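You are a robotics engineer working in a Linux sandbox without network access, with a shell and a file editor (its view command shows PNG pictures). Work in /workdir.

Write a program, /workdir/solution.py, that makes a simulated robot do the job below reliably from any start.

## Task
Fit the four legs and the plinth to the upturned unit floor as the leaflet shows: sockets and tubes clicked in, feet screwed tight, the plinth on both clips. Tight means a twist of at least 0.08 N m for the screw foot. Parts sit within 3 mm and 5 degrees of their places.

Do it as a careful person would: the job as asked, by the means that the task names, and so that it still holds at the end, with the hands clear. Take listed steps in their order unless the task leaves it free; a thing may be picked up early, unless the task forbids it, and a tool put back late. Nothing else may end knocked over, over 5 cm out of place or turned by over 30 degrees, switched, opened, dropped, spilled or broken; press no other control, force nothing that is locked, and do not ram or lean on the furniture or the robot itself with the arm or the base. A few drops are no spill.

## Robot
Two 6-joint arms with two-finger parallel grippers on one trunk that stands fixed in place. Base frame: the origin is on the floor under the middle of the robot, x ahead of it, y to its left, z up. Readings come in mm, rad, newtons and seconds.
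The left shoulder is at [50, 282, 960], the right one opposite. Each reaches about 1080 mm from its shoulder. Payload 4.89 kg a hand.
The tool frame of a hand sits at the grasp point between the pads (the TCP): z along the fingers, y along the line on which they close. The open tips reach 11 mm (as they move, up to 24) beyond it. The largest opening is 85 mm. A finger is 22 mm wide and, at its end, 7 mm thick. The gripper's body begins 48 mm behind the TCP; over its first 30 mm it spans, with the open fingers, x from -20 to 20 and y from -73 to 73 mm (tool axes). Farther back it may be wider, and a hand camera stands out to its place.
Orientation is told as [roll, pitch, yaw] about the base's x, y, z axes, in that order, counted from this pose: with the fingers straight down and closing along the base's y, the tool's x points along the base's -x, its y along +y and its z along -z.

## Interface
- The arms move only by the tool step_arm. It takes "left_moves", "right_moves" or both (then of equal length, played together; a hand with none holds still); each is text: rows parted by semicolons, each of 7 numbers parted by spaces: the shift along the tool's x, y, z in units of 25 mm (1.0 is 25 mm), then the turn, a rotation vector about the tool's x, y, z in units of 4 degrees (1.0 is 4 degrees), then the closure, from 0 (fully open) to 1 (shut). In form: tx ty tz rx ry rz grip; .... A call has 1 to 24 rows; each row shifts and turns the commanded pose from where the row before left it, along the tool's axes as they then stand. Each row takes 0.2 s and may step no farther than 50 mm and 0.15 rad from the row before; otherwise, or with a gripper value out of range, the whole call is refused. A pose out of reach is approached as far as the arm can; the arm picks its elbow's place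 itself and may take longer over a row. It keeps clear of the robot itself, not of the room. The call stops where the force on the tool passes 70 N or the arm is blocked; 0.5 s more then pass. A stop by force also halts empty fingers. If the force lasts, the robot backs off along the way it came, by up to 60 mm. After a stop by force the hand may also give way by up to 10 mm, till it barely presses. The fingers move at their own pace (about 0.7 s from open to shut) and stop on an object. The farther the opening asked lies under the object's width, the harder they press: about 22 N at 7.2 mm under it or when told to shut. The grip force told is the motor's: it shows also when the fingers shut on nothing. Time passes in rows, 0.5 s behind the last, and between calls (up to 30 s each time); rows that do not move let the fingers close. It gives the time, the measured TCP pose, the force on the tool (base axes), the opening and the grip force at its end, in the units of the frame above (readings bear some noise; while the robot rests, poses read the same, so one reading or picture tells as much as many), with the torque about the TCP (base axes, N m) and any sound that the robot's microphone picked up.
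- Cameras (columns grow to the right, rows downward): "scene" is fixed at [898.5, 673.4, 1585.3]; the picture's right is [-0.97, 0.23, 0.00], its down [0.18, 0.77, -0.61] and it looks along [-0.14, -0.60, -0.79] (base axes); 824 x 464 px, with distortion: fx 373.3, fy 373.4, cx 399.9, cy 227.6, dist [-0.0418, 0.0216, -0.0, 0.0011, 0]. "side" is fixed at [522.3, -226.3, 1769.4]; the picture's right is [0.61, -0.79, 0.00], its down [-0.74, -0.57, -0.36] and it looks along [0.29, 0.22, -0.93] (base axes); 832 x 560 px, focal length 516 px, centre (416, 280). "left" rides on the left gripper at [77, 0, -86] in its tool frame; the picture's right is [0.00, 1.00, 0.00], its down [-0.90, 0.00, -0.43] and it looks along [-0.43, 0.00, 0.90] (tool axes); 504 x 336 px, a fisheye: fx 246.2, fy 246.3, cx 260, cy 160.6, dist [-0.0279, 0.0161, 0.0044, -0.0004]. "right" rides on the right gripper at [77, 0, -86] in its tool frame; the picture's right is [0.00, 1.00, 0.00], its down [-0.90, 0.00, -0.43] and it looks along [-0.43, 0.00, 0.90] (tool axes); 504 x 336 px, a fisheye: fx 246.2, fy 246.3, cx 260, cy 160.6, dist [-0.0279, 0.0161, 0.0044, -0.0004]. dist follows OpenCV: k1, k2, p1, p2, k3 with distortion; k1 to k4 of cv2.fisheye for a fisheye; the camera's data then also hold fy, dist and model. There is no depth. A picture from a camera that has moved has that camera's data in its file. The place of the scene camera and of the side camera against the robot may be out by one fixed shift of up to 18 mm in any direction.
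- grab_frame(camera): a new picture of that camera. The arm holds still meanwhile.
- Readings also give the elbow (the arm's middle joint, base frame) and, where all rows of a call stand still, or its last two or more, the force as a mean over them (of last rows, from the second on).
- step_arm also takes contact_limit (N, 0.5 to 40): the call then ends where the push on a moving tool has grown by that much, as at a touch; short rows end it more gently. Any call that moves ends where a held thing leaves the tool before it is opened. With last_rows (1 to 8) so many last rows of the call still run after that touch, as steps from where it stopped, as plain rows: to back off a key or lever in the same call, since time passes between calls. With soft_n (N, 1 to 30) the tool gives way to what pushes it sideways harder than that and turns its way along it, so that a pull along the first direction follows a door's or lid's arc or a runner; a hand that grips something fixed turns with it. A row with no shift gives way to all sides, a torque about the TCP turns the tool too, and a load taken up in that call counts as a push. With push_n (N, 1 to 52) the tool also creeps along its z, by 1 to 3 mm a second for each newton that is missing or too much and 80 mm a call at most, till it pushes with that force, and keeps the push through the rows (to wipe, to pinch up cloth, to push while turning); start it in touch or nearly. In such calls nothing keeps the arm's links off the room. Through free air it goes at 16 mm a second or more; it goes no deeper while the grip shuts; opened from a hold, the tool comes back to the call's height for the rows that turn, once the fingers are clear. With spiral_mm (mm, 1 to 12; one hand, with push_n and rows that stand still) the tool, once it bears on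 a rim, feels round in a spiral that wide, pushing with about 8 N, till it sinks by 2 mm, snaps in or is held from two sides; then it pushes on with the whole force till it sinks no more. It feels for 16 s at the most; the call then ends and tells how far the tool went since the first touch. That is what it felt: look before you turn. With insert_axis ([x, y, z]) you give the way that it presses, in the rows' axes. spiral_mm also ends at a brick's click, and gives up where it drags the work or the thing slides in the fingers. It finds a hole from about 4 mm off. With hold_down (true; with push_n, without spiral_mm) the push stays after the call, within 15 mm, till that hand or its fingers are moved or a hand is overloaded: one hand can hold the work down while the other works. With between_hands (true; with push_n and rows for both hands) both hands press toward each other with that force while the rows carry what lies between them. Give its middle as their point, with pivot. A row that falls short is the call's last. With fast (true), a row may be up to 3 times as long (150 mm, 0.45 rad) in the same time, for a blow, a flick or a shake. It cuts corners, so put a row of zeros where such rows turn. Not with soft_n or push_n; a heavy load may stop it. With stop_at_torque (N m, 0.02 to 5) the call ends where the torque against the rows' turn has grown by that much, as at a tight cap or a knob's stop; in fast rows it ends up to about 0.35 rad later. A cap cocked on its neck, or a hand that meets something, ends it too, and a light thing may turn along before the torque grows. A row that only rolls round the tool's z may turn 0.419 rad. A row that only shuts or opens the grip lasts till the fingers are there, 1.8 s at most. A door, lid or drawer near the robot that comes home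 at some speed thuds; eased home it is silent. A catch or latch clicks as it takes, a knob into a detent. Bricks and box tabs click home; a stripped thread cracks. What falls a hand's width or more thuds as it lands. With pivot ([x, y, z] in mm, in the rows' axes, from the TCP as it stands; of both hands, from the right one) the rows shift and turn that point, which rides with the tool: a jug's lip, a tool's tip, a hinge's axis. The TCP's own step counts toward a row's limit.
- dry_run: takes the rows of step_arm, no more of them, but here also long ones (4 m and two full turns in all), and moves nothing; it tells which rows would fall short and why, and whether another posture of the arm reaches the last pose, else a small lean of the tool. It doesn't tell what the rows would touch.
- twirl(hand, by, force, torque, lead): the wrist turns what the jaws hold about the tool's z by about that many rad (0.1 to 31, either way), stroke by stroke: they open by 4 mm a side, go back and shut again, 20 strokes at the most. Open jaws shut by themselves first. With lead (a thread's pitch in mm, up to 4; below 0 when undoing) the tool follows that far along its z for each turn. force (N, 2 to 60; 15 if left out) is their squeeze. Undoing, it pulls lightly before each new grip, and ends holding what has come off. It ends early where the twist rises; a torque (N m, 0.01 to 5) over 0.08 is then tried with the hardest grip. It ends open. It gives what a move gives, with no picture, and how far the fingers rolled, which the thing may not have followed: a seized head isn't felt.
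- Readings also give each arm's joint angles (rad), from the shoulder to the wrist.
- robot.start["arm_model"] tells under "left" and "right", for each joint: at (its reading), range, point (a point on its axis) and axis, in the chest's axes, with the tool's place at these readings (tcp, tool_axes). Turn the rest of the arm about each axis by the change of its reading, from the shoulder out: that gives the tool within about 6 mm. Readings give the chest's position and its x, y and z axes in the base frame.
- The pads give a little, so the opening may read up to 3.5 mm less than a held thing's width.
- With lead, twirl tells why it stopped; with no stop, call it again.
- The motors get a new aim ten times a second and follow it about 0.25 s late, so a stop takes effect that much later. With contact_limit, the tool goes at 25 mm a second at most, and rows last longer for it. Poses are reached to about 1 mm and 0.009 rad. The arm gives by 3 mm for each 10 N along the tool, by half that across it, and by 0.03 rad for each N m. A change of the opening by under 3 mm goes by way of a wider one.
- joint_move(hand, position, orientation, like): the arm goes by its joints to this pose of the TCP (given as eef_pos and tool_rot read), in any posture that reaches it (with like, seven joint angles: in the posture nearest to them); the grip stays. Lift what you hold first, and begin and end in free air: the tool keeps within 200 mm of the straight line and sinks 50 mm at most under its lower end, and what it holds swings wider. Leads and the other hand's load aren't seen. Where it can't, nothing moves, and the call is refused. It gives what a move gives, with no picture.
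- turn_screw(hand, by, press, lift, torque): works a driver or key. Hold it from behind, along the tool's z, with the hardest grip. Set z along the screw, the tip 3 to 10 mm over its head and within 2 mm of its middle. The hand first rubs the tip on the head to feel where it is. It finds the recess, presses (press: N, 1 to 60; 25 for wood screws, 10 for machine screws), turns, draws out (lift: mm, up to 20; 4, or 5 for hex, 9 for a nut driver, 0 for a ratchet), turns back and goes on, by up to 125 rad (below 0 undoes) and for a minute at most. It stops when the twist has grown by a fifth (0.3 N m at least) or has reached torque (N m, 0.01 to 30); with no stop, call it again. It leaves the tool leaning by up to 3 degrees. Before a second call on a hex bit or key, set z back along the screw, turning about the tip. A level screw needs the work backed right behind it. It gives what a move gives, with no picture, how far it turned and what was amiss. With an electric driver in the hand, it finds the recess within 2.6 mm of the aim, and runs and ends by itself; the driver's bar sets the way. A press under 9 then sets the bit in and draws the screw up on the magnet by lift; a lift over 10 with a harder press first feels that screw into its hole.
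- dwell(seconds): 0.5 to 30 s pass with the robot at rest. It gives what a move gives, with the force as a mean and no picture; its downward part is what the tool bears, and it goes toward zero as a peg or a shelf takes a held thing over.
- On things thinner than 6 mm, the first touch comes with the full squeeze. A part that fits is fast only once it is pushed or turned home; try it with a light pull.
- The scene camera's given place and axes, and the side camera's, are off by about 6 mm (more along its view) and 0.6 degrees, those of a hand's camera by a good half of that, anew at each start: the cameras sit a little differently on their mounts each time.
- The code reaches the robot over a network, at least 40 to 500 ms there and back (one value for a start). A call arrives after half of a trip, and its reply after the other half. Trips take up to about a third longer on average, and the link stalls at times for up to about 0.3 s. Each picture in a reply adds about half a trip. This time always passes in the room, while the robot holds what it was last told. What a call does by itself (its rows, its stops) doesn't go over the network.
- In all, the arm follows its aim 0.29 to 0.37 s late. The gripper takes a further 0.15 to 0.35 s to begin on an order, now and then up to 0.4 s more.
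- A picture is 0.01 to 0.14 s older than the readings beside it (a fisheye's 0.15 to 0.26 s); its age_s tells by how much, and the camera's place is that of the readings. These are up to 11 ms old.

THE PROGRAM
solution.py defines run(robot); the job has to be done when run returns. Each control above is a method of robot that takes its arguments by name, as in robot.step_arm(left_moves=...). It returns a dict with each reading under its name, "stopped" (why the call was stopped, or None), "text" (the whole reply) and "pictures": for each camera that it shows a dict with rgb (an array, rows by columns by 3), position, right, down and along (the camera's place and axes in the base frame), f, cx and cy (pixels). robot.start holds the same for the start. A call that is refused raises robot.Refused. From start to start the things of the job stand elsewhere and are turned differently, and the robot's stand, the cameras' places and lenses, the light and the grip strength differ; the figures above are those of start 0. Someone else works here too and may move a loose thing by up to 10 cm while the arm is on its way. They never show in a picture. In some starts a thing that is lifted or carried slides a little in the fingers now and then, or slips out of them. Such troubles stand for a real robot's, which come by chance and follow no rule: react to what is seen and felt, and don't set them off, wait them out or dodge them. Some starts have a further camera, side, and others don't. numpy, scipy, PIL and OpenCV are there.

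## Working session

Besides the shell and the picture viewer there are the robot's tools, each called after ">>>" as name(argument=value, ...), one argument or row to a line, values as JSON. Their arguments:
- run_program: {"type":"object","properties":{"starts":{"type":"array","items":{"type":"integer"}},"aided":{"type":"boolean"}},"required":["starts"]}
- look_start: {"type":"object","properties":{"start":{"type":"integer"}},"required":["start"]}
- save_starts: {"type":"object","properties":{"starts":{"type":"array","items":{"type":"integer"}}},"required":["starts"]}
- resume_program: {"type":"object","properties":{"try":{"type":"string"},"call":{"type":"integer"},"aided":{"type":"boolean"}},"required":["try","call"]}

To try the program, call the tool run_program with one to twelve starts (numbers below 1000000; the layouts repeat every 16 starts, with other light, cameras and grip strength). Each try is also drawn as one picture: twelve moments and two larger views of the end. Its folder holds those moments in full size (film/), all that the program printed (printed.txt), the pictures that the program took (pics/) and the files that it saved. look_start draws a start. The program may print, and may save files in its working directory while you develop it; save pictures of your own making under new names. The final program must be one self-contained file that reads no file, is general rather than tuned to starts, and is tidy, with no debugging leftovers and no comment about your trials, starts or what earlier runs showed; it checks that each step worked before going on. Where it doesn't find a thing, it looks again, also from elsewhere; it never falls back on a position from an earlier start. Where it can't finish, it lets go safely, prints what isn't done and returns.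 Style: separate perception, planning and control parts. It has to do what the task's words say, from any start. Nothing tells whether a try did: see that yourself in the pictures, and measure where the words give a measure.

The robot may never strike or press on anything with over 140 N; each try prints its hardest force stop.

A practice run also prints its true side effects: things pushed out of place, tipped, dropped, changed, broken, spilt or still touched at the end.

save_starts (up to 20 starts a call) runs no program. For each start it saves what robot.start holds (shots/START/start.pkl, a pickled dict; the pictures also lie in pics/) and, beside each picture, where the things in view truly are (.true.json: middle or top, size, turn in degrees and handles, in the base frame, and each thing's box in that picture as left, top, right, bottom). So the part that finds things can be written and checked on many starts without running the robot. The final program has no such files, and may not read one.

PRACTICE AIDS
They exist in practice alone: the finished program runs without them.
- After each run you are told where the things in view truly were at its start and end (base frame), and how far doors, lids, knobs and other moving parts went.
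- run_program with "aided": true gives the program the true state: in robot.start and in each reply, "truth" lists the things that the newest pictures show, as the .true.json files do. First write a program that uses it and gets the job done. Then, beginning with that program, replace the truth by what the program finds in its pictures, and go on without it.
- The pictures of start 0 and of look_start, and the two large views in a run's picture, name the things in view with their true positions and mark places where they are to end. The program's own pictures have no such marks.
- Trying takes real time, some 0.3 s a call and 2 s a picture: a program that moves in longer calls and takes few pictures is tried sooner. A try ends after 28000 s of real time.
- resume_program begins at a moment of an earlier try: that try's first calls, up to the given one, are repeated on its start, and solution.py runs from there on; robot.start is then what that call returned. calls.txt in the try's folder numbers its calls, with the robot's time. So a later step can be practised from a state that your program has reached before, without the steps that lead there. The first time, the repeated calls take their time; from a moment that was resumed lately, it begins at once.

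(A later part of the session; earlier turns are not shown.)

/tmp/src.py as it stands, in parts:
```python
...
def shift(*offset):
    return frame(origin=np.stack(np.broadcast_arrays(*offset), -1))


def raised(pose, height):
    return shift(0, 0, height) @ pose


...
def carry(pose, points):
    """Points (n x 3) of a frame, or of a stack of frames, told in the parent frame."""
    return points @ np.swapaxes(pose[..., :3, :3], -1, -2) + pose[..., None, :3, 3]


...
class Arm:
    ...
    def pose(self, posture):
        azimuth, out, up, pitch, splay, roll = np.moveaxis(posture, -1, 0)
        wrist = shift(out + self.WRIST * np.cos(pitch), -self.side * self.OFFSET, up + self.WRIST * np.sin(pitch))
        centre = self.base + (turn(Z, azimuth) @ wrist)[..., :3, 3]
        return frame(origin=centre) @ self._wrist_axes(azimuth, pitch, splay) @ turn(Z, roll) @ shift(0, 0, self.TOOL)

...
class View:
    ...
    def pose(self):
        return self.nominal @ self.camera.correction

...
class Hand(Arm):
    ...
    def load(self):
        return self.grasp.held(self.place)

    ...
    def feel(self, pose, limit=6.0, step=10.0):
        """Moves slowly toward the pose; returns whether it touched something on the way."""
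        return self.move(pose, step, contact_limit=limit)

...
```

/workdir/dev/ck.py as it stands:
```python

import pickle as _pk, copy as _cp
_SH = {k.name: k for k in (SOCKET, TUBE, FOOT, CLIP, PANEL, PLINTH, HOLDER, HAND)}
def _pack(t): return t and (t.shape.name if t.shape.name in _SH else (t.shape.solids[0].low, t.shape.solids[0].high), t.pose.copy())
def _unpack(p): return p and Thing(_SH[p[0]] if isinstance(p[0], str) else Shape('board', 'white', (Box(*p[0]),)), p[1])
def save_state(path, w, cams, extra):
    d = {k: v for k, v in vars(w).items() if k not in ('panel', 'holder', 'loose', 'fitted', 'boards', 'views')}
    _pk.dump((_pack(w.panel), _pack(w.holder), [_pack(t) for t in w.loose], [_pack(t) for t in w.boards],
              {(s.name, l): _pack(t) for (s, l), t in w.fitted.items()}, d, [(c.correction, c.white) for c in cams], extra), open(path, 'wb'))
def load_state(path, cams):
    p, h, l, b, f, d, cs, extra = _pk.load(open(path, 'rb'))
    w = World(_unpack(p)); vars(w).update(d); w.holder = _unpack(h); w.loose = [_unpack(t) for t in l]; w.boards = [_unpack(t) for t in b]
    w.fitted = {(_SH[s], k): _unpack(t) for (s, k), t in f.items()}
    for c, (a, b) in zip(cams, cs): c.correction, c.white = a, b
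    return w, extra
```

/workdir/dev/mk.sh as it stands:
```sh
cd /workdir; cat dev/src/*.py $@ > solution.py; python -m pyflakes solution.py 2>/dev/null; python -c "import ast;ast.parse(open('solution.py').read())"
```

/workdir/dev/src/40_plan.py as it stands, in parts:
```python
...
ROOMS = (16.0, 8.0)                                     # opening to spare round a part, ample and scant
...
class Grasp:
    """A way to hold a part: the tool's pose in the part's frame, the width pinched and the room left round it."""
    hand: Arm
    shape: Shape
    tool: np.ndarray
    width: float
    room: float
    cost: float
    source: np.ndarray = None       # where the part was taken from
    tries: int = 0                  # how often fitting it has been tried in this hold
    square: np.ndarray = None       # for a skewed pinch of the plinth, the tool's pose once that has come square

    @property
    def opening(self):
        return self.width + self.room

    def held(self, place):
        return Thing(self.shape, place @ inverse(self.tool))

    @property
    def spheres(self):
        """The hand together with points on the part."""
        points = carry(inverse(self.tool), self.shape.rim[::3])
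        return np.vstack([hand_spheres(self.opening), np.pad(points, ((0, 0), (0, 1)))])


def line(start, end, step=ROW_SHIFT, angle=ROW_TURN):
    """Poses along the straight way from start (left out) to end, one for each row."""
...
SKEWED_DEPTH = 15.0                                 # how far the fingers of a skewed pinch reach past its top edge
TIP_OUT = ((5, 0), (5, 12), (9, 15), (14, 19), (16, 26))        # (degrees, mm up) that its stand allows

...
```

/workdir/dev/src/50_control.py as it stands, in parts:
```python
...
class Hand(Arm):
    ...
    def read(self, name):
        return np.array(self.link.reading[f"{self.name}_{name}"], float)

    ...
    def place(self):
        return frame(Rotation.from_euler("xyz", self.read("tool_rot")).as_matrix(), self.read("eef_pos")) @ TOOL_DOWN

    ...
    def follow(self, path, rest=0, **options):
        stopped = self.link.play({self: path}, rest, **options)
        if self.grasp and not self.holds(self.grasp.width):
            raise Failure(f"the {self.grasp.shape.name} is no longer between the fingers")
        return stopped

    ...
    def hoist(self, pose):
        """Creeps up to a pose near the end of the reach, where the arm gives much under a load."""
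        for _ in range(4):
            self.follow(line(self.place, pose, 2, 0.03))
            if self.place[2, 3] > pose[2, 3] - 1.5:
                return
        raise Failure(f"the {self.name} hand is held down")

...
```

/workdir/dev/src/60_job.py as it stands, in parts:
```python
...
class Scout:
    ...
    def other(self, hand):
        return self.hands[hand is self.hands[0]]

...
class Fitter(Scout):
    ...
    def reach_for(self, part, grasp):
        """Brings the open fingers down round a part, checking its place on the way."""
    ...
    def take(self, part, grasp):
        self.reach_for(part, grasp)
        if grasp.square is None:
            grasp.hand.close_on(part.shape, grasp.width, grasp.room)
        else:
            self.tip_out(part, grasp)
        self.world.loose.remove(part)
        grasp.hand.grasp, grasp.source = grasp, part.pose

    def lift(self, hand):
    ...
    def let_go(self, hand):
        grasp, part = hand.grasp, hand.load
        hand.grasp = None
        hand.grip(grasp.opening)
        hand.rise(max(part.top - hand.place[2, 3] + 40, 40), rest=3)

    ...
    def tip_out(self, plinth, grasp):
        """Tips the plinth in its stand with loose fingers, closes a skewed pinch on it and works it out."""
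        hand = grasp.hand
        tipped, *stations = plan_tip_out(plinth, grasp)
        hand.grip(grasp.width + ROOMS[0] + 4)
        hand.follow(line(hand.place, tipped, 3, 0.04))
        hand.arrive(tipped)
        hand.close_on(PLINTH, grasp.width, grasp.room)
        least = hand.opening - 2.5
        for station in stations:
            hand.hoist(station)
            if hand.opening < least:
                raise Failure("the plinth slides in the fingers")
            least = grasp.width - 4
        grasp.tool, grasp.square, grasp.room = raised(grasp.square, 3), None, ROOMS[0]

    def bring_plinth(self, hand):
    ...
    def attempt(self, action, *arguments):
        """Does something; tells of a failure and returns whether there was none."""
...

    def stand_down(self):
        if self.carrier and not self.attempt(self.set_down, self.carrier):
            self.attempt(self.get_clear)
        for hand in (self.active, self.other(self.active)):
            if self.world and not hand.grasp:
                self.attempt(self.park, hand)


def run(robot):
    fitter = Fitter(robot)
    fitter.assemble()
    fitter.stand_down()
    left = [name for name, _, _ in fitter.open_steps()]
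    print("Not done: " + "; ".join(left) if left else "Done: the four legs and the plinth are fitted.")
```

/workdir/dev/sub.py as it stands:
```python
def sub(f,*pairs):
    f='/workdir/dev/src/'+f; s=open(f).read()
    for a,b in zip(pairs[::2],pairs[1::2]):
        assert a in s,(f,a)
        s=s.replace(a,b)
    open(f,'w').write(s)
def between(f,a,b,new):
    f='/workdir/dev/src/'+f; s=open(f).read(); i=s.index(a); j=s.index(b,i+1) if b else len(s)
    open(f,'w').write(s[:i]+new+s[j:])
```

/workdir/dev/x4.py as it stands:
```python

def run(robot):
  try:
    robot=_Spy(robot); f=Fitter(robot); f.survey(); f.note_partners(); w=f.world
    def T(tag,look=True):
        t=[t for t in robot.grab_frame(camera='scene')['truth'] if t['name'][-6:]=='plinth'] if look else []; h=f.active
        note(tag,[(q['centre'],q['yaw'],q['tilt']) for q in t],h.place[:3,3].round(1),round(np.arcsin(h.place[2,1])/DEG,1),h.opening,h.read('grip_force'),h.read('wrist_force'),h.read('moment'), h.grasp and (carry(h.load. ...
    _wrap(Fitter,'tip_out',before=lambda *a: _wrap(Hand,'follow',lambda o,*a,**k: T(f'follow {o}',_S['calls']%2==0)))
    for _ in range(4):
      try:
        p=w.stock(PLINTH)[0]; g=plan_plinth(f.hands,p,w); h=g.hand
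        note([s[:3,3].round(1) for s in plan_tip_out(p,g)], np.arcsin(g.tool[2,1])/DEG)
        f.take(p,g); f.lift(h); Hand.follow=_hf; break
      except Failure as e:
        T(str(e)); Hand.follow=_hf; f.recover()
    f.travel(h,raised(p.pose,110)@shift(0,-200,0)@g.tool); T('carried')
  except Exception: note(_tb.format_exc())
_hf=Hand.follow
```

>>> run_program(
  starts=[9,41,57],
  aided=true,
)

```text
start 9: the program ran to its end; ended at 138 s after 78 calls; force stops 0; side effects: ul plinth is still touched; picture: runs/027_start9/film.png
truly, at the start (base frame, mm): unit floor panel middle [645.0, -73.0, 731.0], turned -5.0 degrees; plinth clip middle [855.0, 23.0, 735.0], turned 3.0 degrees; plinth clip middle [992.0, -92.0, 735.0], turned -79.0 degrees; sage plinth middle [1051.0, -90.0, 796.0], turned -90.0 degrees; leg socket middle [310.0, -15.0, 741.0], turned 177.0 degrees; leg socket middle [404.0, -263.0, 741.0], turned 11.0 degrees; leg socket middle [334.0, 90.0, 741.0], turned 177.0 degrees; leg socket middle [429.0, 85.0, 741.0], turned 0.0 degrees; leg tube middle [420.0, -36.0, 782.0], turned -10.0 degrees; leg tube middle [269.0, 173.0, 782.0], turned 19.0 degrees; leg tube middle [218.0, -232.0, 782.0], turned 15.0 degrees; leg tube middle [410.0, 155.0, 782.0], turned 25.0 degrees; screw foot middle [870.0, -227.0, 741.0], turned 121.0 degrees; screw foot middle [970.0, -205.0, 741.0], turned -52.0 degrees; screw foot middle [854.0, -141.0, 741.0], turned -5.0 degrees; screw foot middle [867.0, -60.0, 741.0], turned -14.0 degrees
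truly, at the end (base frame, mm): unit floor panel middle [645.0, -73.0, 731.0], turned -5.0 degrees; plinth clip middle [855.0, 23.0, 735.0], turned 3.0 degrees; plinth clip middle [992.0, -92.0, 735.0], turned -79.0 degrees; sage plinth middle [847.0, -90.0, 896.0], turned -89.0 degrees; leg socket middle [310.0, -15.0, 741.0], turned 177.0 degrees; leg socket middle [404.0, -263.0, 741.0], turned 11.0 degrees; leg socket middle [334.0, 90.0, 741.0], turned 177.0 degrees; leg socket middle [429.0, 85.0, 741.0], turned 0.0 degrees; leg tube middle [420.0, -36.0, 782.0], turned -10.0 degrees; leg tube middle [269.0, 173.0, 782.0], turned 19.0 degrees; leg tube middle [218.0, -232.0, 782.0], turned 15.0 degrees; leg tube middle [410.0, 155.0, 782.0], turned 25.0 degrees; screw foot middle [870.0, -227.0, 741.0], turned 121.0 degrees; screw foot middle [970.0, -205.0, 741.0], turned -52.0 degrees; screw foot middle [854.0, -141.0, 741.0], turned -5.0 degrees; screw foot middle [867.0, -60.0, 741.0], turned -14.0 degrees

start 41: the program ran to its end; ended at 118 s after 76 calls; force stops 0; side effects: ul plinth is still touched; picture: runs/027_start41/film.png
truly, at the start (base frame, mm): unit floor panel middle [645.0, -73.0, 731.0], turned -5.0 degrees; plinth clip middle [855.0, 23.0, 735.0], turned 3.0 degrees; plinth clip middle [992.0, -92.0, 735.0], turned -79.0 degrees; sage plinth middle [1051.0, -90.0, 796.0], turned -90.0 degrees; leg socket middle [310.0, -15.0, 741.0], turned 177.0 degrees; leg socket middle [404.0, -263.0, 741.0], turned 11.0 degrees; leg socket middle [334.0, 90.0, 741.0], turned 177.0 degrees; leg socket middle [429.0, 85.0, 741.0], turned 0.0 degrees; leg tube middle [420.0, -36.0, 782.0], turned -10.0 degrees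; leg tube middle [269.0, 173.0, 782.0], turned 19.0 degrees; leg tube middle [218.0, -232.0, 782.0], turned 15.0 degrees; leg tube middle [410.0, 155.0, 782.0], turned 25.0 degrees; screw foot middle [870.0, -227.0, 741.0], turned 121.0 degrees; screw foot middle [970.0, -205.0, 741.0], turned -52.0 degrees; screw foot middle [854.0, -141.0, 741.0], turned -5.0 degrees; screw foot middle [867.0, -60.0, 741.0], turned -14.0 degrees
truly, at the end (base frame, mm): unit floor panel middle [645.0, -73.0, 731.0], turned -5.0 degrees; plinth clip middle [855.0, 23.0, 735.0], turned 3.0 degrees; plinth clip middle [992.0, -92.0, 735.0], turned -79.0 degrees; sage plinth middle [847.0, -89.0, 897.0], turned -89.0 degrees; leg socket middle [310.0, -15.0, 741.0], turned 177.0 degrees; leg socket middle [404.0, -263.0, 741.0], turned 11.0 degrees; leg socket middle [334.0, 90.0, 741.0], turned 177.0 degrees; leg socket middle [429.0, 85.0, 741.0], turned 0.0 degrees; leg tube middle [420.0, -36.0, 782.0], turned -10.0 degrees; leg tube middle [269.0, 173.0, 782.0], turned 19.0 degrees; leg tube middle [218.0, -232.0, 782.0], turned 15.0 degrees; leg tube middle [410.0, 155.0, 782.0], turned 25.0 degrees; screw foot middle [870.0, -227.0, 741.0], turned 121.0 degrees; screw foot middle [970.0, -205.0, 741.0], turned -52.0 degrees; screw foot middle [854.0, -141.0, 741.0], turned -5.0 degrees; screw foot middle [867.0, -60.0, 741.0], turned -14.0 degrees

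start 57: the program ran to its end; ended at 121 s after 70 calls; force stops 0; side effects: ul plinth is still touched; picture: runs/027_start57/film.png
truly, at the start (base frame, mm): unit floor panel middle [645.0, -73.0, 731.0], turned -5.0 degrees; plinth clip middle [855.0, 23.0, 735.0], turned 3.0 degrees; plinth clip middle [992.0, -92.0, 735.0], turned -79.0 degrees; sage plinth middle [1051.0, -90.0, 796.0], turned -90.0 degrees; leg socket middle [310.0, -15.0, 741.0], turned 177.0 degrees; leg socket middle [404.0, -263.0, 741.0], turned 11.0 degrees; leg socket middle [334.0, 90.0, 741.0], turned 177.0 degrees; leg socket middle [429.0, 85.0, 741.0], turned 0.0 degrees; leg tube middle [420.0, -36.0, 782.0], turned -10.0 degrees; leg tube middle [269.0, 173.0, 782.0], turned 19.0 degrees; leg tube middle [218.0, -232.0, 782.0], turned 15.0 degrees; leg tube middle [411.0, 155.0, 782.0], turned 25.0 degrees; screw foot middle [870.0, -228.0, 741.0], turned 121.0 degrees; screw foot middle [970.0, -206.0, 741.0], turned -52.0 degrees; screw foot middle [854.0, -142.0, 741.0], turned -5.0 degrees; screw foot middle [867.0, -61.0, 741.0], turned -14.0 degrees
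truly, at the end (base frame, mm): unit floor panel middle [645.0, -73.0, 731.0], turned -5.0 degrees; plinth clip middle [855.0, 23.0, 735.0], turned 3.0 degrees; plinth clip middle [992.0, -92.0, 735.0], turned -79.0 degrees; sage plinth middle [851.0, -92.0, 904.0], turned -89.0 degrees; leg socket middle [310.0, -15.0, 741.0], turned 177.0 degrees; leg socket middle [404.0, -263.0, 741.0], turned 11.0 degrees; leg socket middle [334.0, 90.0, 741.0], turned 177.0 degrees; leg socket middle [429.0, 85.0, 741.0], turned 0.0 degrees; leg tube middle [420.0, -36.0, 782.0], turned -10.0 degrees; leg tube middle [269.0, 173.0, 782.0], turned 19.0 degrees; leg tube middle [218.0, -232.0, 782.0], turned 15.0 degrees; leg tube middle [411.0, 155.0, 782.0], turned 25.0 degrees; screw foot middle [870.0, -228.0, 741.0], turned 121.0 degrees; screw foot middle [970.0, -206.0, 741.0], turned -52.0 degrees; screw foot middle [854.0, -142.0, 741.0], turned -5.0 degrees; screw foot middle [867.0, -61.0, 741.0], turned -14.0 degrees
```

```bash
cd /workdir; for s in 9 41 57; do grep -v -e survey -e array.*array.*array runs/027_start$s/log.txt | cut -c1-230; done
```

```text
[38 t74] PICK plinth [1055.  -91.  795.] T0 right lean -20 cost -1.7 open 51.60700526054097
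[41 t94]   see True plinth [1051.  -91.  795.] err[ 0.  -0.9 -1.4] T0/0 dyaw0.1
[45 t99]   see True plinth [1051.  -91.  794.] err[ 0.  -0.8 -1.8] T0/0 dyaw0.1
[47 t102] follow False [([1051.0, -90.0, 796.0], -90.0, 0)] [1045.8  -94.9  862.5] 33.2 36.2 0.0 [-1.1 -0.7  0.1] [ 0.01  0.01 -0.01] None
[49 t104] follow False [([1048.0, -90.0, 796.0], -90.0, 3)] [1036.3  -95.6  865.9] 26.6 36.2 0.4 [-0.8  0.2 -0.1] [-0.04  0.03  0.  ] None
[51 t106] follow False [([1048.0, -90.0, 796.0], -90.0, 3)] [1036.5  -95.3  866.6] 26.2 36.2 0.4 [1.7 0.7 0.4] [ 0.   -0.01 -0.02] None
[53 t108] follow False [([1045.0, -90.0, 796.0], -90.0, 6)] [1036.6  -95.3  868.2] 25.7 23.1 35.1 [8.  2.7 4.3] [ 0.15  0.5  -0.1 ] None
[55 t110] follow False [([1045.0, -90.0, 796.0], -90.0, 6)] [1036.2  -95.2  868.6] 25.6 22.9 34.9 [10.4  1.6 -8.1] [ 0.19  0.74 -0.31] None
[57 t112] follow False [([1045.0, -88.0, 806.0], -90.0, 5)] [1035.   -95.1  886.6] 27.1 21.0 34.6 [-3.6  0.9 -3.7] [-0.03  0.57 -0.48] None
[59 t115] follow False [([1042.0, -89.0, 802.0], -90.0, 8)] [1029.3  -95.   882.3] 24.6 19.5 35.1 [-1.7  1.8  0.9] [ 0.19  0.41 -0.53] None
[61 t118] follow False [([1039.0, -89.0, 801.0], -90.0, 11)] [1023.3  -95.   882.9] 22.1 18.0 34.8 [25.9  5.6 -0.8] [ 0.32 -0.12 -0.53] None
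[63 t120] follow False [([1037.0, -89.0, 802.0], -90.0, 13)] [1019.8  -95.1  883.6] 21.1 17.3 34.8 [36.4  9.6 -5.5] [ 0.27 -0.22 -0.66] None
[65 t122] follow False [([1036.0, -89.0, 802.0], -90.0, 14)] [1017.   -95.4  884.2] 21.0 17.3 35.1 [37.3 10.7 -7.4] [ 0.13 -0.27 -0.59] None
[67 t124] follow False [([1033.0, -89.0, 802.0], -90.0, 16)] [1012.7  -95.7  885.3] 19.2 16.5 34.8 [ 32.5   7.1 -14.9] [ 0.11 -0.16 -0.68] None
[69 t126] follow False [([1032.0, -90.0, 803.0], -90.0, 17)] [1010.4  -96.1  888.3] 18.3 16.3 35.2 [ 17.5   2.9 -20.4] [ 0.    0.05 -0.57] None
[71 t128] follow False [([1033.0, -90.0, 804.0], -90.0, 16)] [1010.5  -96.5  889.6] 19.2 16.6 34.9 [  9.6  -0.5 -20.9] [-0.03  0.17 -0.42] None
[73 t130] follow False [([1035.0, -88.0, 821.0], -89.0, 17)] [1012.   -93.9  907.9] 20.2 16.6 34.7 [-0.4 -0.3 -3.9] [-0.06  0.09  0.01] None
[75 t134] follow False [([1026.0, -89.0, 867.0], -89.0, 17)] [1003.3  -94.4  952.8] 20.2 16.6 35.1 [ 0.6  0.  -4.9] [-0.05  0.11  0.02] (array([[1027.,  -89.,  875.]]), 20)
[78 t137] carried [([847.0, -90.0, 896.0], -89.0, 4)] [854.9 -95.  984.9] -0.1 15.9 34.7 [-0.7 -0.1 -4.8] [-0.02  0.    0.03] (array([[851., -90., 904.]]), 0)
[37 t64] PICK plinth [1055.  -90.  794.] T0 right lean -20 cost -1.6 open 51.60700526054097
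[40 t82]   see True plinth [1051.  -90.  794.] err[ 0.5  0.2 -1.9] T0/0 dyaw0.1
[44 t87]   see True plinth [1052.  -90.  794.] err[ 0.9  0.2 -2.3] T0/0 dyaw-0.0
[45 t89] follow False [] [1046.3  -95.   862. ] 33.1 36.4 0.0 [-1.   0.1  0. ] [ 0.01  0.02 -0.01] None
[47 t91] follow False [([1048.0, -90.0, 796.0], -90.0, 2)] [1036.3  -94.   866.8] 26.4 36.4 0.4 [ 0.  -0.7  0. ] [-0.04  0.01  0.  ] None
[49 t92] follow False [([1048.0, -90.0, 796.0], -90.0, 2)] [1037.6  -94.4  865.4] 26.3 36.4 0.0 [0.8 0.8 1. ] [ 0.01  0.01 -0.04] None
[51 t94] follow False [([1045.0, -90.0, 796.0], -90.0, 6)] [1036.6  -94.3  867.8] 25.7 23.3 43.6 [7.  1.9 3.4] [ 0.18  0.68 -0.07] None
[53 t96] follow False [([1045.0, -90.0, 796.0], -90.0, 6)] [1036.6  -94.3  868. ] 25.7 23.3 43.8 [ 4.8 -0.2 -8.2] [ 0.2   0.94 -0.2 ] None
[55 t98] follow False [([1046.0, -89.0, 805.0], -90.0, 5)] [1035.6  -93.6  882.3] 27.4 21.9 43.7 [-6.  -0.8 -5.2] [ 0.06  0.97 -0.31] None
[57 t100] follow False [([1042.0, -89.0, 803.0], -90.0, 8)] [1029.4  -93.8  882.1] 24.6 19.9 43.9 [-2.4  0.4 -3.7] [ 0.04  0.58 -0.34] None
[59 t102] follow False [([1038.0, -89.0, 803.0], -90.0, 12)] [1022.4  -94.   882.4] 21.6 18.3 43.2 [10.7  3.  -7.7] [ 0.1   0.35 -0.31] None
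[61 t103] follow False [([1037.0, -89.0, 803.0], -90.0, 13)] [1019.5  -94.2  882.4] 21.3 17.6 43.5 [ 16.5   5.3 -10.5] [ 0.    0.32 -0.45] None
[63 t105] follow False [([1036.0, -89.0, 803.0], -90.0, 14)] [1018.   -94.2  882.6] 21.1 17.6 43.7 [ 16.6   4.7 -13.7] [ 0.19  0.34 -0.37] None
[65 t106] follow False [([1036.0, -90.0, 803.0], -90.0, 14)] [1018.   -94.4  883.3] 20.4 17.2 43.4 [ 11.6   2.9 -15.4] [ 0.28  0.41 -0.5 ] None
[67 t108] follow False [([1034.0, -90.0, 803.0], -90.0, 16)] [1014.   -94.3  883.5] 19.7 16.5 44.0 [ 15.6   3.9 -26.2] [ 0.03  0.42 -0.55] None
[69 t110] follow False [([1034.0, -90.0, 804.0], -90.0, 15)] [1012.9  -95.   888.3] 19.9 16.5 44.3 [  9.7   2.6 -29.6] [ 0.07  0.36 -0.55] None
[71 t112] follow False [([1037.0, -90.0, 825.0], -89.0, 17)] [1013.1  -94.   910.3] 21.2 16.5 43.9 [-0.4 -0.2 -4.8] [ 0.01  0.1  -0.01] None
[73 t114] follow False [([1029.0, -92.0, 869.0], -89.0, 17)] [1005.6  -95.6  954.1] 21.1 16.5 43.6 [-0.3 -0.1 -4. ] [-0.02  0.11  0.  ] (array([[1031.,  -91.,  877.]]), 21)
[76 t118] carried [([847.0, -90.0, 897.0], -89.0, 4)] [855.6 -93.  984.7] -0.4 16.5 43.0 [-0.3 -0.3 -4.6] [-0.07 -0.04 -0.01] (array([[851., -88., 904.]]), 0)
[37 t65] PICK plinth [1055.  -90.  795.] T0 right lean -20 cost -1.6 open 51.60700526054097
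[41 t89]   see True plinth [1052.  -90.  795.] err[ 0.6 -0.  -1.3] T0/0 dyaw-0.0
[45 t94]   see True plinth [1052.  -90.  795.] err[ 0.7  0.  -1.5] T0/0 dyaw-0.0
[47 t96] follow False [([1051.0, -90.0, 796.0], -90.0, 0)] [1046.3  -94.7  862.5] 32.9 36.5 0.0 [-0.9 -1.3  0. ] [0.03 0.   0.03] None
[49 t98] follow False [([1048.0, -90.0, 796.0], -90.0, 3)] [1036.   -94.3  866.5] 26.7 36.5 0.0 [-0.4  0.4  0.6] [0.   0.01 0.  ] None
[51 t100] follow False [([1048.0, -90.0, 796.0], -90.0, 2)] [1037.7  -94.1  866.2] 26.3 36.5 0.1 [ 0.2  0.2 -0.6] [0.03 0.01 0.  ] None
[53 t101] follow False [([1045.0, -90.0, 796.0], -90.0, 5)] [1037.   -94.5  868.4] 25.7 23.1 34.6 [3.2 0.5 4.2] [0.16 0.44 0.  ] None
[55 t103] follow False [([1045.0, -90.0, 796.0], -90.0, 6)] [1036.5  -94.5  868.5] 25.9 23.1 34.9 [ 7.2  1.5 -9. ] [ 0.17  0.8  -0.28] None
[57 t105] follow False [([1045.0, -90.0, 796.0], -90.0, 5)] [1036.2  -94.7  870.2] 26.5 22.9 34.3 [  2.8   2.5 -19.6] [ 0.1   0.79 -0.36] None
[59 t108] follow False [([1046.0, -89.0, 813.0], -90.0, 5)] [1036.6  -93.7  889.8] 27.4 22.4 35.1 [-3.9 -0.3 -7.4] [ 0.13  0.81 -0.53] None
[61 t110] follow False [([1042.0, -91.0, 806.0], -90.0, 8)] [1029.4  -95.2  883.3] 24.9 20.3 34.8 [-3.1  0.8 -4.1] [ 0.04  0.45 -0.34] None
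[63 t112] follow False [([1036.0, -92.0, 808.0], -90.0, 13)] [1019.7  -95.1  886.3] 21.2 18.1 34.7 [-1.6  0.4 -6.5] [ 0.12  0.34 -0.29] None
[65 t114] follow False [([1037.0, -92.0, 814.0], -89.0, 19)] [1014.   -94.6  892.5] 20.3 15.8 34.8 [-0.2  0.9 -5.4] [-0.01  0.13 -0.05] None
[67 t117] follow False [([1029.0, -91.0, 861.0], -89.0, 19)] [1005.7  -94.3  938.8] 20.8 15.8 34.8 [ 0.3 -0.3 -5.2] [-0.01  0.12  0.  ] (array([[1031.,  -90.,  862.]]), 21)
[70 t120] carried [([851.0, -92.0, 904.0], -89.0, 2)] [856.3 -95.1 985.4] -0.1 15.8 34.7 [-0.1  0.2 -4.5] [0.01 0.   0.02] (array([[852., -91., 904.]]), 0)
```

```bash
cd /workdir; cat > /tmp/e.py <<'E'
exec(open('/workdir/dev/sub.py').read())
sub('40_plan.py','((5, 0), (5, 12), (9, 15), (14, 19), (16, 26))        #','((3.7, 0), (3.7, 14), (7, 18), (11, 22), (14, 29))    #')
sub('50_control.py','''            self.follow(line(self.place, pose, 2, 0.03))
''','''            self.follow(line(self.place, raised(pose, max(self.place[2, 3] - pose[2, 3], 0)), 2, 0.03))
''')
E
python /tmp/e.py; bash dev/mk.sh dev/ck.py dev/hooks.py dev/x4.py
```

```text
(no output)
```

>>> run_program(
  starts=[9,41,73],
  aided=true,
)

```text
start 9: the program ran to its end; ended at 127 s after 68 calls; force stops 0; side effects: ul plinth is still touched; picture: runs/028_start9/film.png
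truly, at the start (base frame, mm): unit floor panel middle [645.0, -73.0, 731.0], turned -5.0 degrees; plinth clip middle [855.0, 23.0, 735.0], turned 3.0 degrees; plinth clip middle [992.0, -92.0, 735.0], turned -79.0 degrees; sage plinth middle [1051.0, -90.0, 796.0], turned -90.0 degrees; leg socket middle [310.0, -15.0, 741.0], turned 177.0 degrees; leg socket middle [404.0, -263.0, 741.0], turned 11.0 degrees; leg socket middle [334.0, 90.0, 741.0], turned 177.0 degrees; leg socket middle [429.0, 85.0, 741.0], turned 0.0 degrees; leg tube middle [420.0, -36.0, 782.0], turned -10.0 degrees; leg tube middle [269.0, 173.0, 782.0], turned 19.0 degrees; leg tube middle [218.0, -232.0, 782.0], turned 15.0 degrees; leg tube middle [410.0, 155.0, 782.0], turned 25.0 degrees; screw foot middle [870.0, -227.0, 741.0], turned 121.0 degrees; screw foot middle [970.0, -205.0, 741.0], turned -52.0 degrees; screw foot middle [854.0, -141.0, 741.0], turned -5.0 degrees; screw foot middle [867.0, -60.0, 741.0], turned -14.0 degrees
truly, at the end (base frame, mm): unit floor panel middle [645.0, -73.0, 731.0], turned -5.0 degrees; plinth clip middle [855.0, 23.0, 735.0], turned 3.0 degrees; plinth clip middle [992.0, -92.0, 735.0], turned -79.0 degrees; sage plinth middle [851.0, -88.0, 905.0], turned -90.0 degrees; leg socket middle [310.0, -15.0, 741.0], turned 177.0 degrees; leg socket middle [404.0, -263.0, 741.0], turned 11.0 degrees; leg socket middle [334.0, 90.0, 741.0], turned 177.0 degrees; leg socket middle [429.0, 85.0, 741.0], turned 0.0 degrees; leg tube middle [420.0, -36.0, 782.0], turned -10.0 degrees; leg tube middle [269.0, 173.0, 782.0], turned 19.0 degrees; leg tube middle [218.0, -232.0, 782.0], turned 15.0 degrees; leg tube middle [410.0, 155.0, 782.0],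 turned 25.0 degrees; screw foot middle [870.0, -227.0, 741.0], turned 121.0 degrees; screw foot middle [970.0, -205.0, 741.0], turned -52.0 degrees; screw foot middle [854.0, -141.0, 741.0], turned -5.0 degrees; screw foot middle [867.0, -60.0, 741.0], turned -14.0 degrees

start 41: the program ran to its end; ended at 111 s after 68 calls; force stops 0; side effects: ul plinth is still touched; picture: runs/028_start41/film.png
truly, at the start (base frame, mm): unit floor panel middle [645.0, -73.0, 731.0], turned -5.0 degrees; plinth clip middle [855.0, 23.0, 735.0], turned 3.0 degrees; plinth clip middle [992.0, -92.0, 735.0], turned -79.0 degrees; sage plinth middle [1051.0, -90.0, 796.0], turned -90.0 degrees; leg socket middle [310.0, -15.0, 741.0], turned 177.0 degrees; leg socket middle [404.0, -263.0, 741.0], turned 11.0 degrees; leg socket middle [334.0, 90.0, 741.0], turned 177.0 degrees; leg socket middle [429.0, 85.0, 741.0], turned 0.0 degrees; leg tube middle [420.0, -36.0, 782.0], turned -10.0 degrees; leg tube middle [269.0, 173.0, 782.0], turned 19.0 degrees; leg tube middle [218.0, -232.0, 782.0], turned 15.0 degrees; leg tube middle [410.0, 155.0, 782.0], turned 25.0 degrees; screw foot middle [870.0, -227.0, 741.0], turned 121.0 degrees; screw foot middle [970.0, -205.0, 741.0], turned -52.0 degrees; screw foot middle [854.0, -141.0, 741.0], turned -5.0 degrees; screw foot middle [867.0, -60.0, 741.0], turned -14.0 degrees
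truly, at the end (base frame, mm): unit floor panel middle [645.0, -73.0, 731.0], turned -5.0 degrees; plinth clip middle [855.0, 23.0, 735.0], turned 3.0 degrees; plinth clip middle [992.0, -92.0, 735.0], turned -79.0 degrees; sage plinth middle [853.0, -88.0, 905.0], turned -90.0 degrees; leg socket middle [310.0, -15.0, 741.0], turned 177.0 degrees; leg socket middle [404.0, -263.0, 741.0], turned 11.0 degrees; leg socket middle [334.0, 90.0, 741.0], turned 177.0 degrees; leg socket middle [429.0, 85.0, 741.0], turned 0.0 degrees; leg tube middle [420.0, -36.0, 782.0], turned -10.0 degrees; leg tube middle [269.0, 173.0, 782.0], turned 19.0 degrees; leg tube middle [218.0, -232.0, 782.0], turned 15.0 degrees; leg tube middle [410.0, 155.0, 782.0], turned 25.0 degrees; screw foot middle [870.0, -227.0, 741.0], turned 121.0 degrees; screw foot middle [970.0, -205.0, 741.0], turned -52.0 degrees; screw foot middle [854.0, -141.0, 741.0], turned -5.0 degrees; screw foot middle [867.0, -60.0, 741.0], turned -14.0 degrees

start 73: the program ran to its end; ended at 118 s after 68 calls; force stops 0; side effects: ul plinth is still touched; picture: runs/028_start73/film.png
truly, at the start (base frame, mm): unit floor panel middle [645.0, -73.0, 731.0], turned -5.0 degrees; plinth clip middle [855.0, 23.0, 735.0], turned 3.0 degrees; plinth clip middle [992.0, -92.0, 735.0], turned -79.0 degrees; sage plinth middle [1051.0, -90.0, 796.0], turned -90.0 degrees; leg socket middle [310.0, -15.0, 741.0], turned 177.0 degrees; leg socket middle [404.0, -263.0, 741.0], turned 11.0 degrees; leg socket middle [334.0, 90.0, 741.0], turned 177.0 degrees; leg socket middle [429.0, 85.0, 741.0], turned 0.0 degrees; leg tube middle [420.0, -36.0, 782.0], turned -10.0 degrees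; leg tube middle [269.0, 173.0, 782.0], turned 19.0 degrees; leg tube middle [218.0, -232.0, 782.0], turned 15.0 degrees; leg tube middle [410.0, 155.0, 782.0], turned 25.0 degrees; screw foot middle [870.0, -227.0, 741.0], turned 121.0 degrees; screw foot middle [970.0, -205.0, 741.0], turned -52.0 degrees; screw foot middle [854.0, -141.0, 741.0], turned -5.0 degrees; screw foot middle [867.0, -60.0, 741.0], turned -14.0 degrees
truly, at the end (base frame, mm): unit floor panel middle [645.0, -73.0, 731.0], turned -5.0 degrees; plinth clip middle [855.0, 23.0, 735.0], turned 3.0 degrees; plinth clip middle [992.0, -92.0, 735.0], turned -79.0 degrees; sage plinth middle [852.0, -87.0, 906.0], turned -90.0 degrees; leg socket middle [310.0, -15.0, 741.0], turned 177.0 degrees; leg socket middle [404.0, -263.0, 741.0], turned 11.0 degrees; leg socket middle [334.0, 90.0, 741.0], turned 177.0 degrees; leg socket middle [429.0, 85.0, 741.0], turned 0.0 degrees; leg tube middle [420.0, -36.0, 782.0], turned -10.0 degrees; leg tube middle [269.0, 173.0, 782.0], turned 19.0 degrees; leg tube middle [218.0, -232.0, 782.0], turned 15.0 degrees; leg tube middle [410.0, 155.0, 782.0], turned 25.0 degrees; screw foot middle [870.0, -227.0, 741.0], turned 121.0 degrees; screw foot middle [970.0, -205.0, 741.0], turned -52.0 degrees; screw foot middle [854.0, -141.0, 741.0], turned -5.0 degrees; screw foot middle [867.0, -60.0, 741.0], turned -14.0 degrees
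```

```bash
cd /workdir; for s in 9 41 73; do grep -v -e survey -e see -e array.*array.*array runs/028_start$s/log.txt | cut -c1-230; done
```

```text
[38 t74] PICK plinth [1055.  -91.  795.] T0 right lean -20 cost -1.7 open 51.60700526054097
[47 t102] follow False [([1051.0, -90.0, 796.0], -90.0, 0)] [1045.2  -95.2  862.8] 33.1 36.3 0.1 [ 0.3 -1.1 -0.7] [-0.01  0.01  0.01] None
[49 t104] follow False [([1050.0, -90.0, 796.0], -90.0, 1)] [1039.   -95.2  866.6] 27.3 36.3 0.1 [ 0.4  0.2 -0.7] [ 0.   -0.01 -0.04] None
[51 t105] follow False [([1050.0, -90.0, 796.0], -90.0, 1)] [1039.2  -95.3  866.7] 27.3 36.3 0.2 [-0.5  1.6  0.8] [ 0.01  0.   -0.01] None
[53 t107] follow False [([1046.0, -90.0, 796.0], -90.0, 5)] [1037.5  -94.9  867.6] 26.2 23.8 34.4 [0.6 1.3 4.1] [-0.05  0.57 -0.2 ] None
[55 t110] follow False [([1046.0, -90.0, 803.0], -90.0, 4)] [1038.5  -95.4  876.2] 27.1 23.8 34.9 [-5.9 -0.4 -5.9] [ 0.07  0.91 -0.17] None
[57 t112] follow False [([1047.0, -90.0, 806.0], -90.0, 4)] [1038.4  -95.5  879.2] 27.3 24.0 34.2 [-6.4  0.2 -6.5] [ 0.1   0.91 -0.22] None
[59 t114] follow False [([1045.0, -90.0, 812.0], -88.0, 9)] [1032.6  -94.1  886.1] 26.3 21.6 35.1 [-3.2  0.8 -5.1] [-0.02  0.66  0.11] None
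[61 t117] follow False [([1055.0, -89.0, 814.0], -90.0, 24)] [1025.6  -94.8  888.6] 23.9 16.2 34.4 [-0.1  0.5 -4.8] [-0.03  0.17  0.  ] None
[63 t119] follow False [([1042.0, -90.0, 820.0], -90.0, 21)] [1017.2  -96.2  895.8] 21.0 16.2 34.9 [ 0.2 -0.6 -4.8] [ 0.01  0.13 -0.02] None
[65 t122] follow False [([1034.0, -90.0, 866.0], -90.0, 21)] [1008.6  -96.6  941.3] 21.0 16.2 34.5 [ 0.1 -0.5 -4. ] [-0.01  0.14  0.02] (array([[1034.,  -92.,  864.]]), 21)
[68 t126] carried [([851.0, -88.0, 905.0], -90.0, 1)] [855.3 -94.5 985. ] -0.4 16.2 35.1 [ 0.4 -1.2 -4.8] [-0.04  0.04  0.03] (array([[851., -90., 904.]]), 0)
[37 t64] PICK plinth [1055.  -90.  794.] T0 right lean -20 cost -1.6 open 51.60700526054097
[47 t91] follow False [] [1046.7  -94.4  862.4] 32.8 36.5 0.1 [0.9 0.2 0.3] [-0.01 -0.01 -0.01] None
[49 t92] follow False [([1050.0, -90.0, 796.0], -90.0, 1)] [1040.5  -91.7  865.2] 28.3 36.5 0.4 [-0.2 -0.7 -0.2] [-0.04  0.02  0.  ] None
[51 t93] follow False [([1050.0, -90.0, 796.0], -90.0, 1)] [1041.3  -92.5  865.2] 28.3 36.5 0.3 [ 0.2 -0.5  0.4] [ 0.   -0.03 -0.03] None
[53 t95] follow False [([1046.0, -90.0, 796.0], -90.0, 5)] [1038.5  -92.6  866.8] 26.9 24.2 43.4 [-6.2 -1.4  3.8] [ 0.08  0.82 -0.12] None
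[55 t97] follow False [([1047.0, -89.0, 799.0], -90.0, 4)] [1039.5  -91.8  870.2] 27.4 24.9 43.5 [-7.6 -1.1 -7.8] [ 0.05  1.14 -0.26] None
[57 t99] follow False [([1048.0, -89.0, 807.0], -90.0, 3)] [1040.5  -90.9  878.9] 29.0 25.4 43.5 [-6.4 -0.9 -8.4] [ 0.08  1.11 -0.29] None
[59 t101] follow False [([1045.0, -89.0, 812.0], -90.0, 6)] [1035.9  -92.   885.3] 26.6 22.9 44.4 [-5.6  0.9 -6.3] [ 0.3   0.91 -0.3 ] None
[61 t103] follow False [([1060.0, -89.0, 818.0], -89.0, 26)] [1028.6  -91.9  891.3] 26.0 15.8 43.7 [ 0.4  0.  -4.5] [-0.04  0.18  0.04] None
[63 t105] follow False [([1047.0, -89.0, 821.0], -90.0, 23)] [1020.   -92.4  896.4] 22.2 15.8 43.7 [ 0.3 -0.2 -4.2] [-0.02  0.17 -0.01] None
[65 t108] follow False [([1039.0, -89.0, 866.0], -90.0, 23)] [1012.8  -92.9  941. ] 22.3 15.8 43.4 [-0.4 -0.9 -4.4] [0.01 0.18 0.01] (array([[1040.,  -88.,  865.]]), 22)
[68 t111] carried [([853.0, -88.0, 905.0], -90.0, 0)] [856.8 -91.5 985. ] 0.2 15.8 44.0 [ 0.1  0.6 -4.7] [-0.01 -0.02  0.02] (array([[853., -87., 904.]]), 0)
[38 t68] PICK plinth [1056.  -90.  794.] T0 right lean -20 cost -1.4 open 51.60700526054097
[47 t95] follow False [] [1046.8  -94.3  863. ] 32.8 36.2 0.0 [-0.7 -0.6  0.2] [-0.02 -0.02  0.  ] None
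[49 t97] follow False [([1049.0, -90.0, 796.0], -90.0, 1)] [1039.5  -93.8  864.8] 28.0 36.2 0.1 [-0.1  0.1 -0.6] [ 0.    0.   -0.02] None
[51 t98] follow False [([1050.0, -90.0, 796.0], -90.0, 1)] [1040.4  -94.4  866.5] 27.7 36.2 0.1 [0.4 0.1 0.7] [ 0.    0.01 -0.03] None
[53 t100] follow False [([1046.0, -90.0, 796.0], -90.0, 5)] [1037.7  -94.8  868.3] 26.5 23.7 38.7 [-3.8 -0.8  3. ] [-0.02  0.66 -0.14] None
[55 t102] follow False [([1046.0, -89.0, 798.0], -90.0, 4)] [1038.5  -93.7  870.2] 26.4 23.7 39.2 [-5.9 -0.7 -7.2] [ 0.04  1.05 -0.25] None
[57 t104] follow False [([1047.0, -89.0, 806.0], -90.0, 4)] [1039.1  -93.9  879.1] 27.8 24.1 38.7 [-6.3 -0.5 -6.6] [ 0.08  0.94 -0.22] None
[59 t106] follow False [([1046.0, -90.0, 812.0], -88.0, 8)] [1034.2  -93.7  886.8] 26.3 21.5 38.3 [-3.9  0.7 -6.7] [0.   0.73 0.12] None
[61 t108] follow False [([1057.0, -90.0, 817.0], -90.0, 25)] [1027.5  -95.1  891.1] 24.3 15.8 39.3 [-0.5 -0.3 -4.4] [-0.04  0.12  0.  ] None
[63 t110] follow False [([1045.0, -88.0, 821.0], -90.0, 22)] [1018.9  -93.3  896.3] 21.9 15.8 39.0 [-0.8 -0.2 -4.2] [-0.02  0.13 -0.01] None
[65 t113] follow False [([1037.0, -88.0, 865.0], -90.0, 22)] [1010.8  -93.7  940.5] 22.0 15.8 38.7 [ 0.3 -0.2 -6.1] [-0.04  0.15 -0.01] (array([[1037.,  -89.,  864.]]), 22)
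[68 t117] carried [([852.0, -87.0, 906.0], -90.0, 1)] [855.9 -92.9 985.9] -0.1 15.8 38.9 [ 0.   0.  -4.8] [-0.03  0.03  0.  ] (array([[852., -88., 905.]]), 0)
```

```bash
cd /workdir; cat > /tmp/e.py <<'E'
exec(open('/workdir/dev/sub.py').read())
sub('60_job.py','''        self.reach_for(part, grasp)
        if grasp.square is None:''','''        self.reach_for(part, grasp)
        grasp.source = part.pose
        if grasp.square is None:''','''        grasp.hand.grasp, grasp.source = grasp, part.pose
''','''        grasp.hand.grasp = grasp
''','''        grasp.tool, grasp.square, grasp.room = raised(grasp.square, 3), None, ROOMS[0]
''','''        grasp.source = plinth.pose @ shift(0, -110 * np.sign(grasp.tool[1, 2]), self.world.table - plinth.pose[2, 3])
        grasp.tool, grasp.square, grasp.room = raised(grasp.square, 2), None, ROOMS[0]
''')
between('60_job.py','    def stand_down','def run(','''    def put_down_here(self, hand):
        """Lowers the held part onto whatever is under it, and lets go."""
        drop = carry(hand.load.pose, hand.grasp.shape.rim)[:, 2].min() - self.world.table
        hand.feel(raised(hand.place, -drop - 3), 3.0, 5.0)
        self.let_go(hand)

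    def stand_down(self):
        """Leaves nothing in the hands, and takes them clear of the work."""
        for way in (self.set_down, self.set_down, self.put_down_here):
            if self.carrier and not self.attempt(way, self.carrier):
                self.attempt(self.get_clear)
        for hand in (self.active, self.other(self.active)):
            if self.world and not hand.grasp:
                self.attempt(self.park, hand)


''')
sub('40_plan.py','# where the part was taken from','# where the part can be put back')
E
python /tmp/e.py; bash dev/mk.sh; cat dev/shadow.py; python dev/shadow.py; awk 'length>120{print FILENAME": "FNR": "length}' dev/src/*.py
```

```text
import ast,glob,builtins
src=''.join(open(f).read() for f in sorted(glob.glob('/workdir/dev/src/*.py'))); t=ast.parse(src)
top=set()
for n in t.body:
    if isinstance(n,(ast.FunctionDef,ast.ClassDef)): top.add(n.name)
    elif isinstance(n,(ast.Import,ast.ImportFrom)): top|={(a.asname or a.name) for a in n.names}
    else: top|={x.id for x in ast.walk(n) if isinstance(x,ast.Name) and isinstance(x.ctx,ast.Store)}
top-={'shape','leg'}; used={x.id for x in ast.walk(t) if isinstance(x,ast.Name) and isinstance(x.ctx,ast.Load)}
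attrs={x.attr for x in ast.walk(t) if isinstance(x,ast.Attribute) and isinstance(x.ctx,ast.Load)}
print('unused',top-used-{'run'},[f.name for c in t.body if isinstance(c,ast.ClassDef) for f in c.body if isinstance(f,ast.FunctionDef) and f.name not in attrs and f.name[:2]!='__'])
for f in [g for n in t.body for g in ([n] if isinstance(n,ast.FunctionDef) else n.body if isinstance(n,ast.ClassDef) else []) if isinstance(g,ast.FunctionDef)]:
    loc={x.id for x in ast.walk(f) if isinstance(x,ast.Name) and isinstance(x.ctx,ast.Store)}|{a.arg for a in ast.walk(f) if isinstance(a,ast.arg)}|{g.name for g in ast.walk(f) if isinstance(g,ast.FunctionDef) and g is not f}
    if loc&top: print('shadow',f.name,loc&top)
    und={x.id for x in ast.walk(f) if isinstance(x,ast.Name)}-loc-top-set(dir(builtins))-{'refusal','trouble'}
    if und: print('undefined',f.name,und)
print('long lines',[i+1 for i,l in enumerate(src.split('\n')) if len(l)>125])
unused set() []
long lines [792, 905, 1869]
dev/src/30_see.py: 45: 122
dev/src/30_see.py: 369: 136
dev/src/30_see.py: 482: 128
dev/src/30_see.py: 615: 125
dev/src/40_plan.py: 110: 121
dev/src/40_plan.py: 150: 121
dev/src/40_plan.py: 206: 121
dev/src/40_plan.py: 294: 121
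dev/src/40_plan.py: 445: 122
dev/src/40_plan.py: 465: 122
dev/src/60_job.py: 104: 123
dev/src/60_job.py: 154: 126
dev/src/60_job.py: 357: 121
dev/src/60_job.py: 408: 121
```

```bash
cd /workdir; awk 'length>120{print FILENAME":"FNR": "$0}' dev/src/*.py
```

```text
dev/src/30_see.py:45:         return self.centre + self.focal * local[..., :2] * (angle * np.polyval(self.lens, angle ** 2) / across)[..., None]
dev/src/30_see.py:369:     spots = ndimage.uniform_filter(shade, 3) - ndimage.maximum_filter(shade, footprint=np.pad(np.zeros((13, 13)), 1, constant_values=1))
dev/src/30_see.py:482:     over_board = np.max([board.distance(points[tuple(spots.T)][:, 2]) < 5 for board in (world.panel, world.holder) if board], 0)
dev/src/30_see.py:615:     bright, cells = np.float32(consensus(views, "white", points) > 0.6), 5 * lattice(*[np.arange(-43, 44)] * 2, [0])[:, :, 0]
dev/src/40_plan.py:110:     need = max(max(apart(a, b) / ROW_SHIFT, length(rotation_between(a, b)) / ROW_TURN) for a, b in zip(rough, rough[1:]))
dev/src/40_plan.py:150:         merit = 250 / length(point - seen_from[:, :3, 3]) * (np.sum(sight * unit(rays), 1) > 0.96) * (sight[:, 2] < -0.5)
dev/src/40_plan.py:206:     hand, heights, costs = hand_spheres(opening, WIDTH[shape]), {CLIP: (1, 20, 38), FOOT: (THREAD,)}.get(shape, (0,)), []
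dev/src/40_plan.py:294:     cost += length(points - part.middle) / 1500 + np.where(room > (75 if slant(part.pose) > STANDING else 45), 0, np.inf)
dev/src/40_plan.py:445:         ways.append((min(clearance(grasp.hand, poses, grasp.spheres, world).min(), slack.min()) + slack[0] / 1000, poses))
dev/src/40_plan.py:465:         pose = frame(origin=pose[..., :3, 3] + step - spin[..., None] * across) @ turn(Z, spin) @ frame(pose[..., :3, :3])
dev/src/60_job.py:104:         laid_out = [carry(panel.pose, PANEL.rim)] + [part.middle[None] for part in world.loose if part.shape is not PLINTH]
dev/src/60_job.py:154:         if (CLIP, leg) in world.fitted and FOOT not in stack and not (TUBE in stack and find_on_leg(CLIP, leg, views, world)):
dev/src/60_job.py:357:         """Turns the gripped foot clockwise by an angle or to the stroke's end, following its thread; returns how far."""
dev/src/60_job.py:408:         """Turns a whole leg on by its tight foot, which takes the clip along, toward where the tongue points outward."""
```

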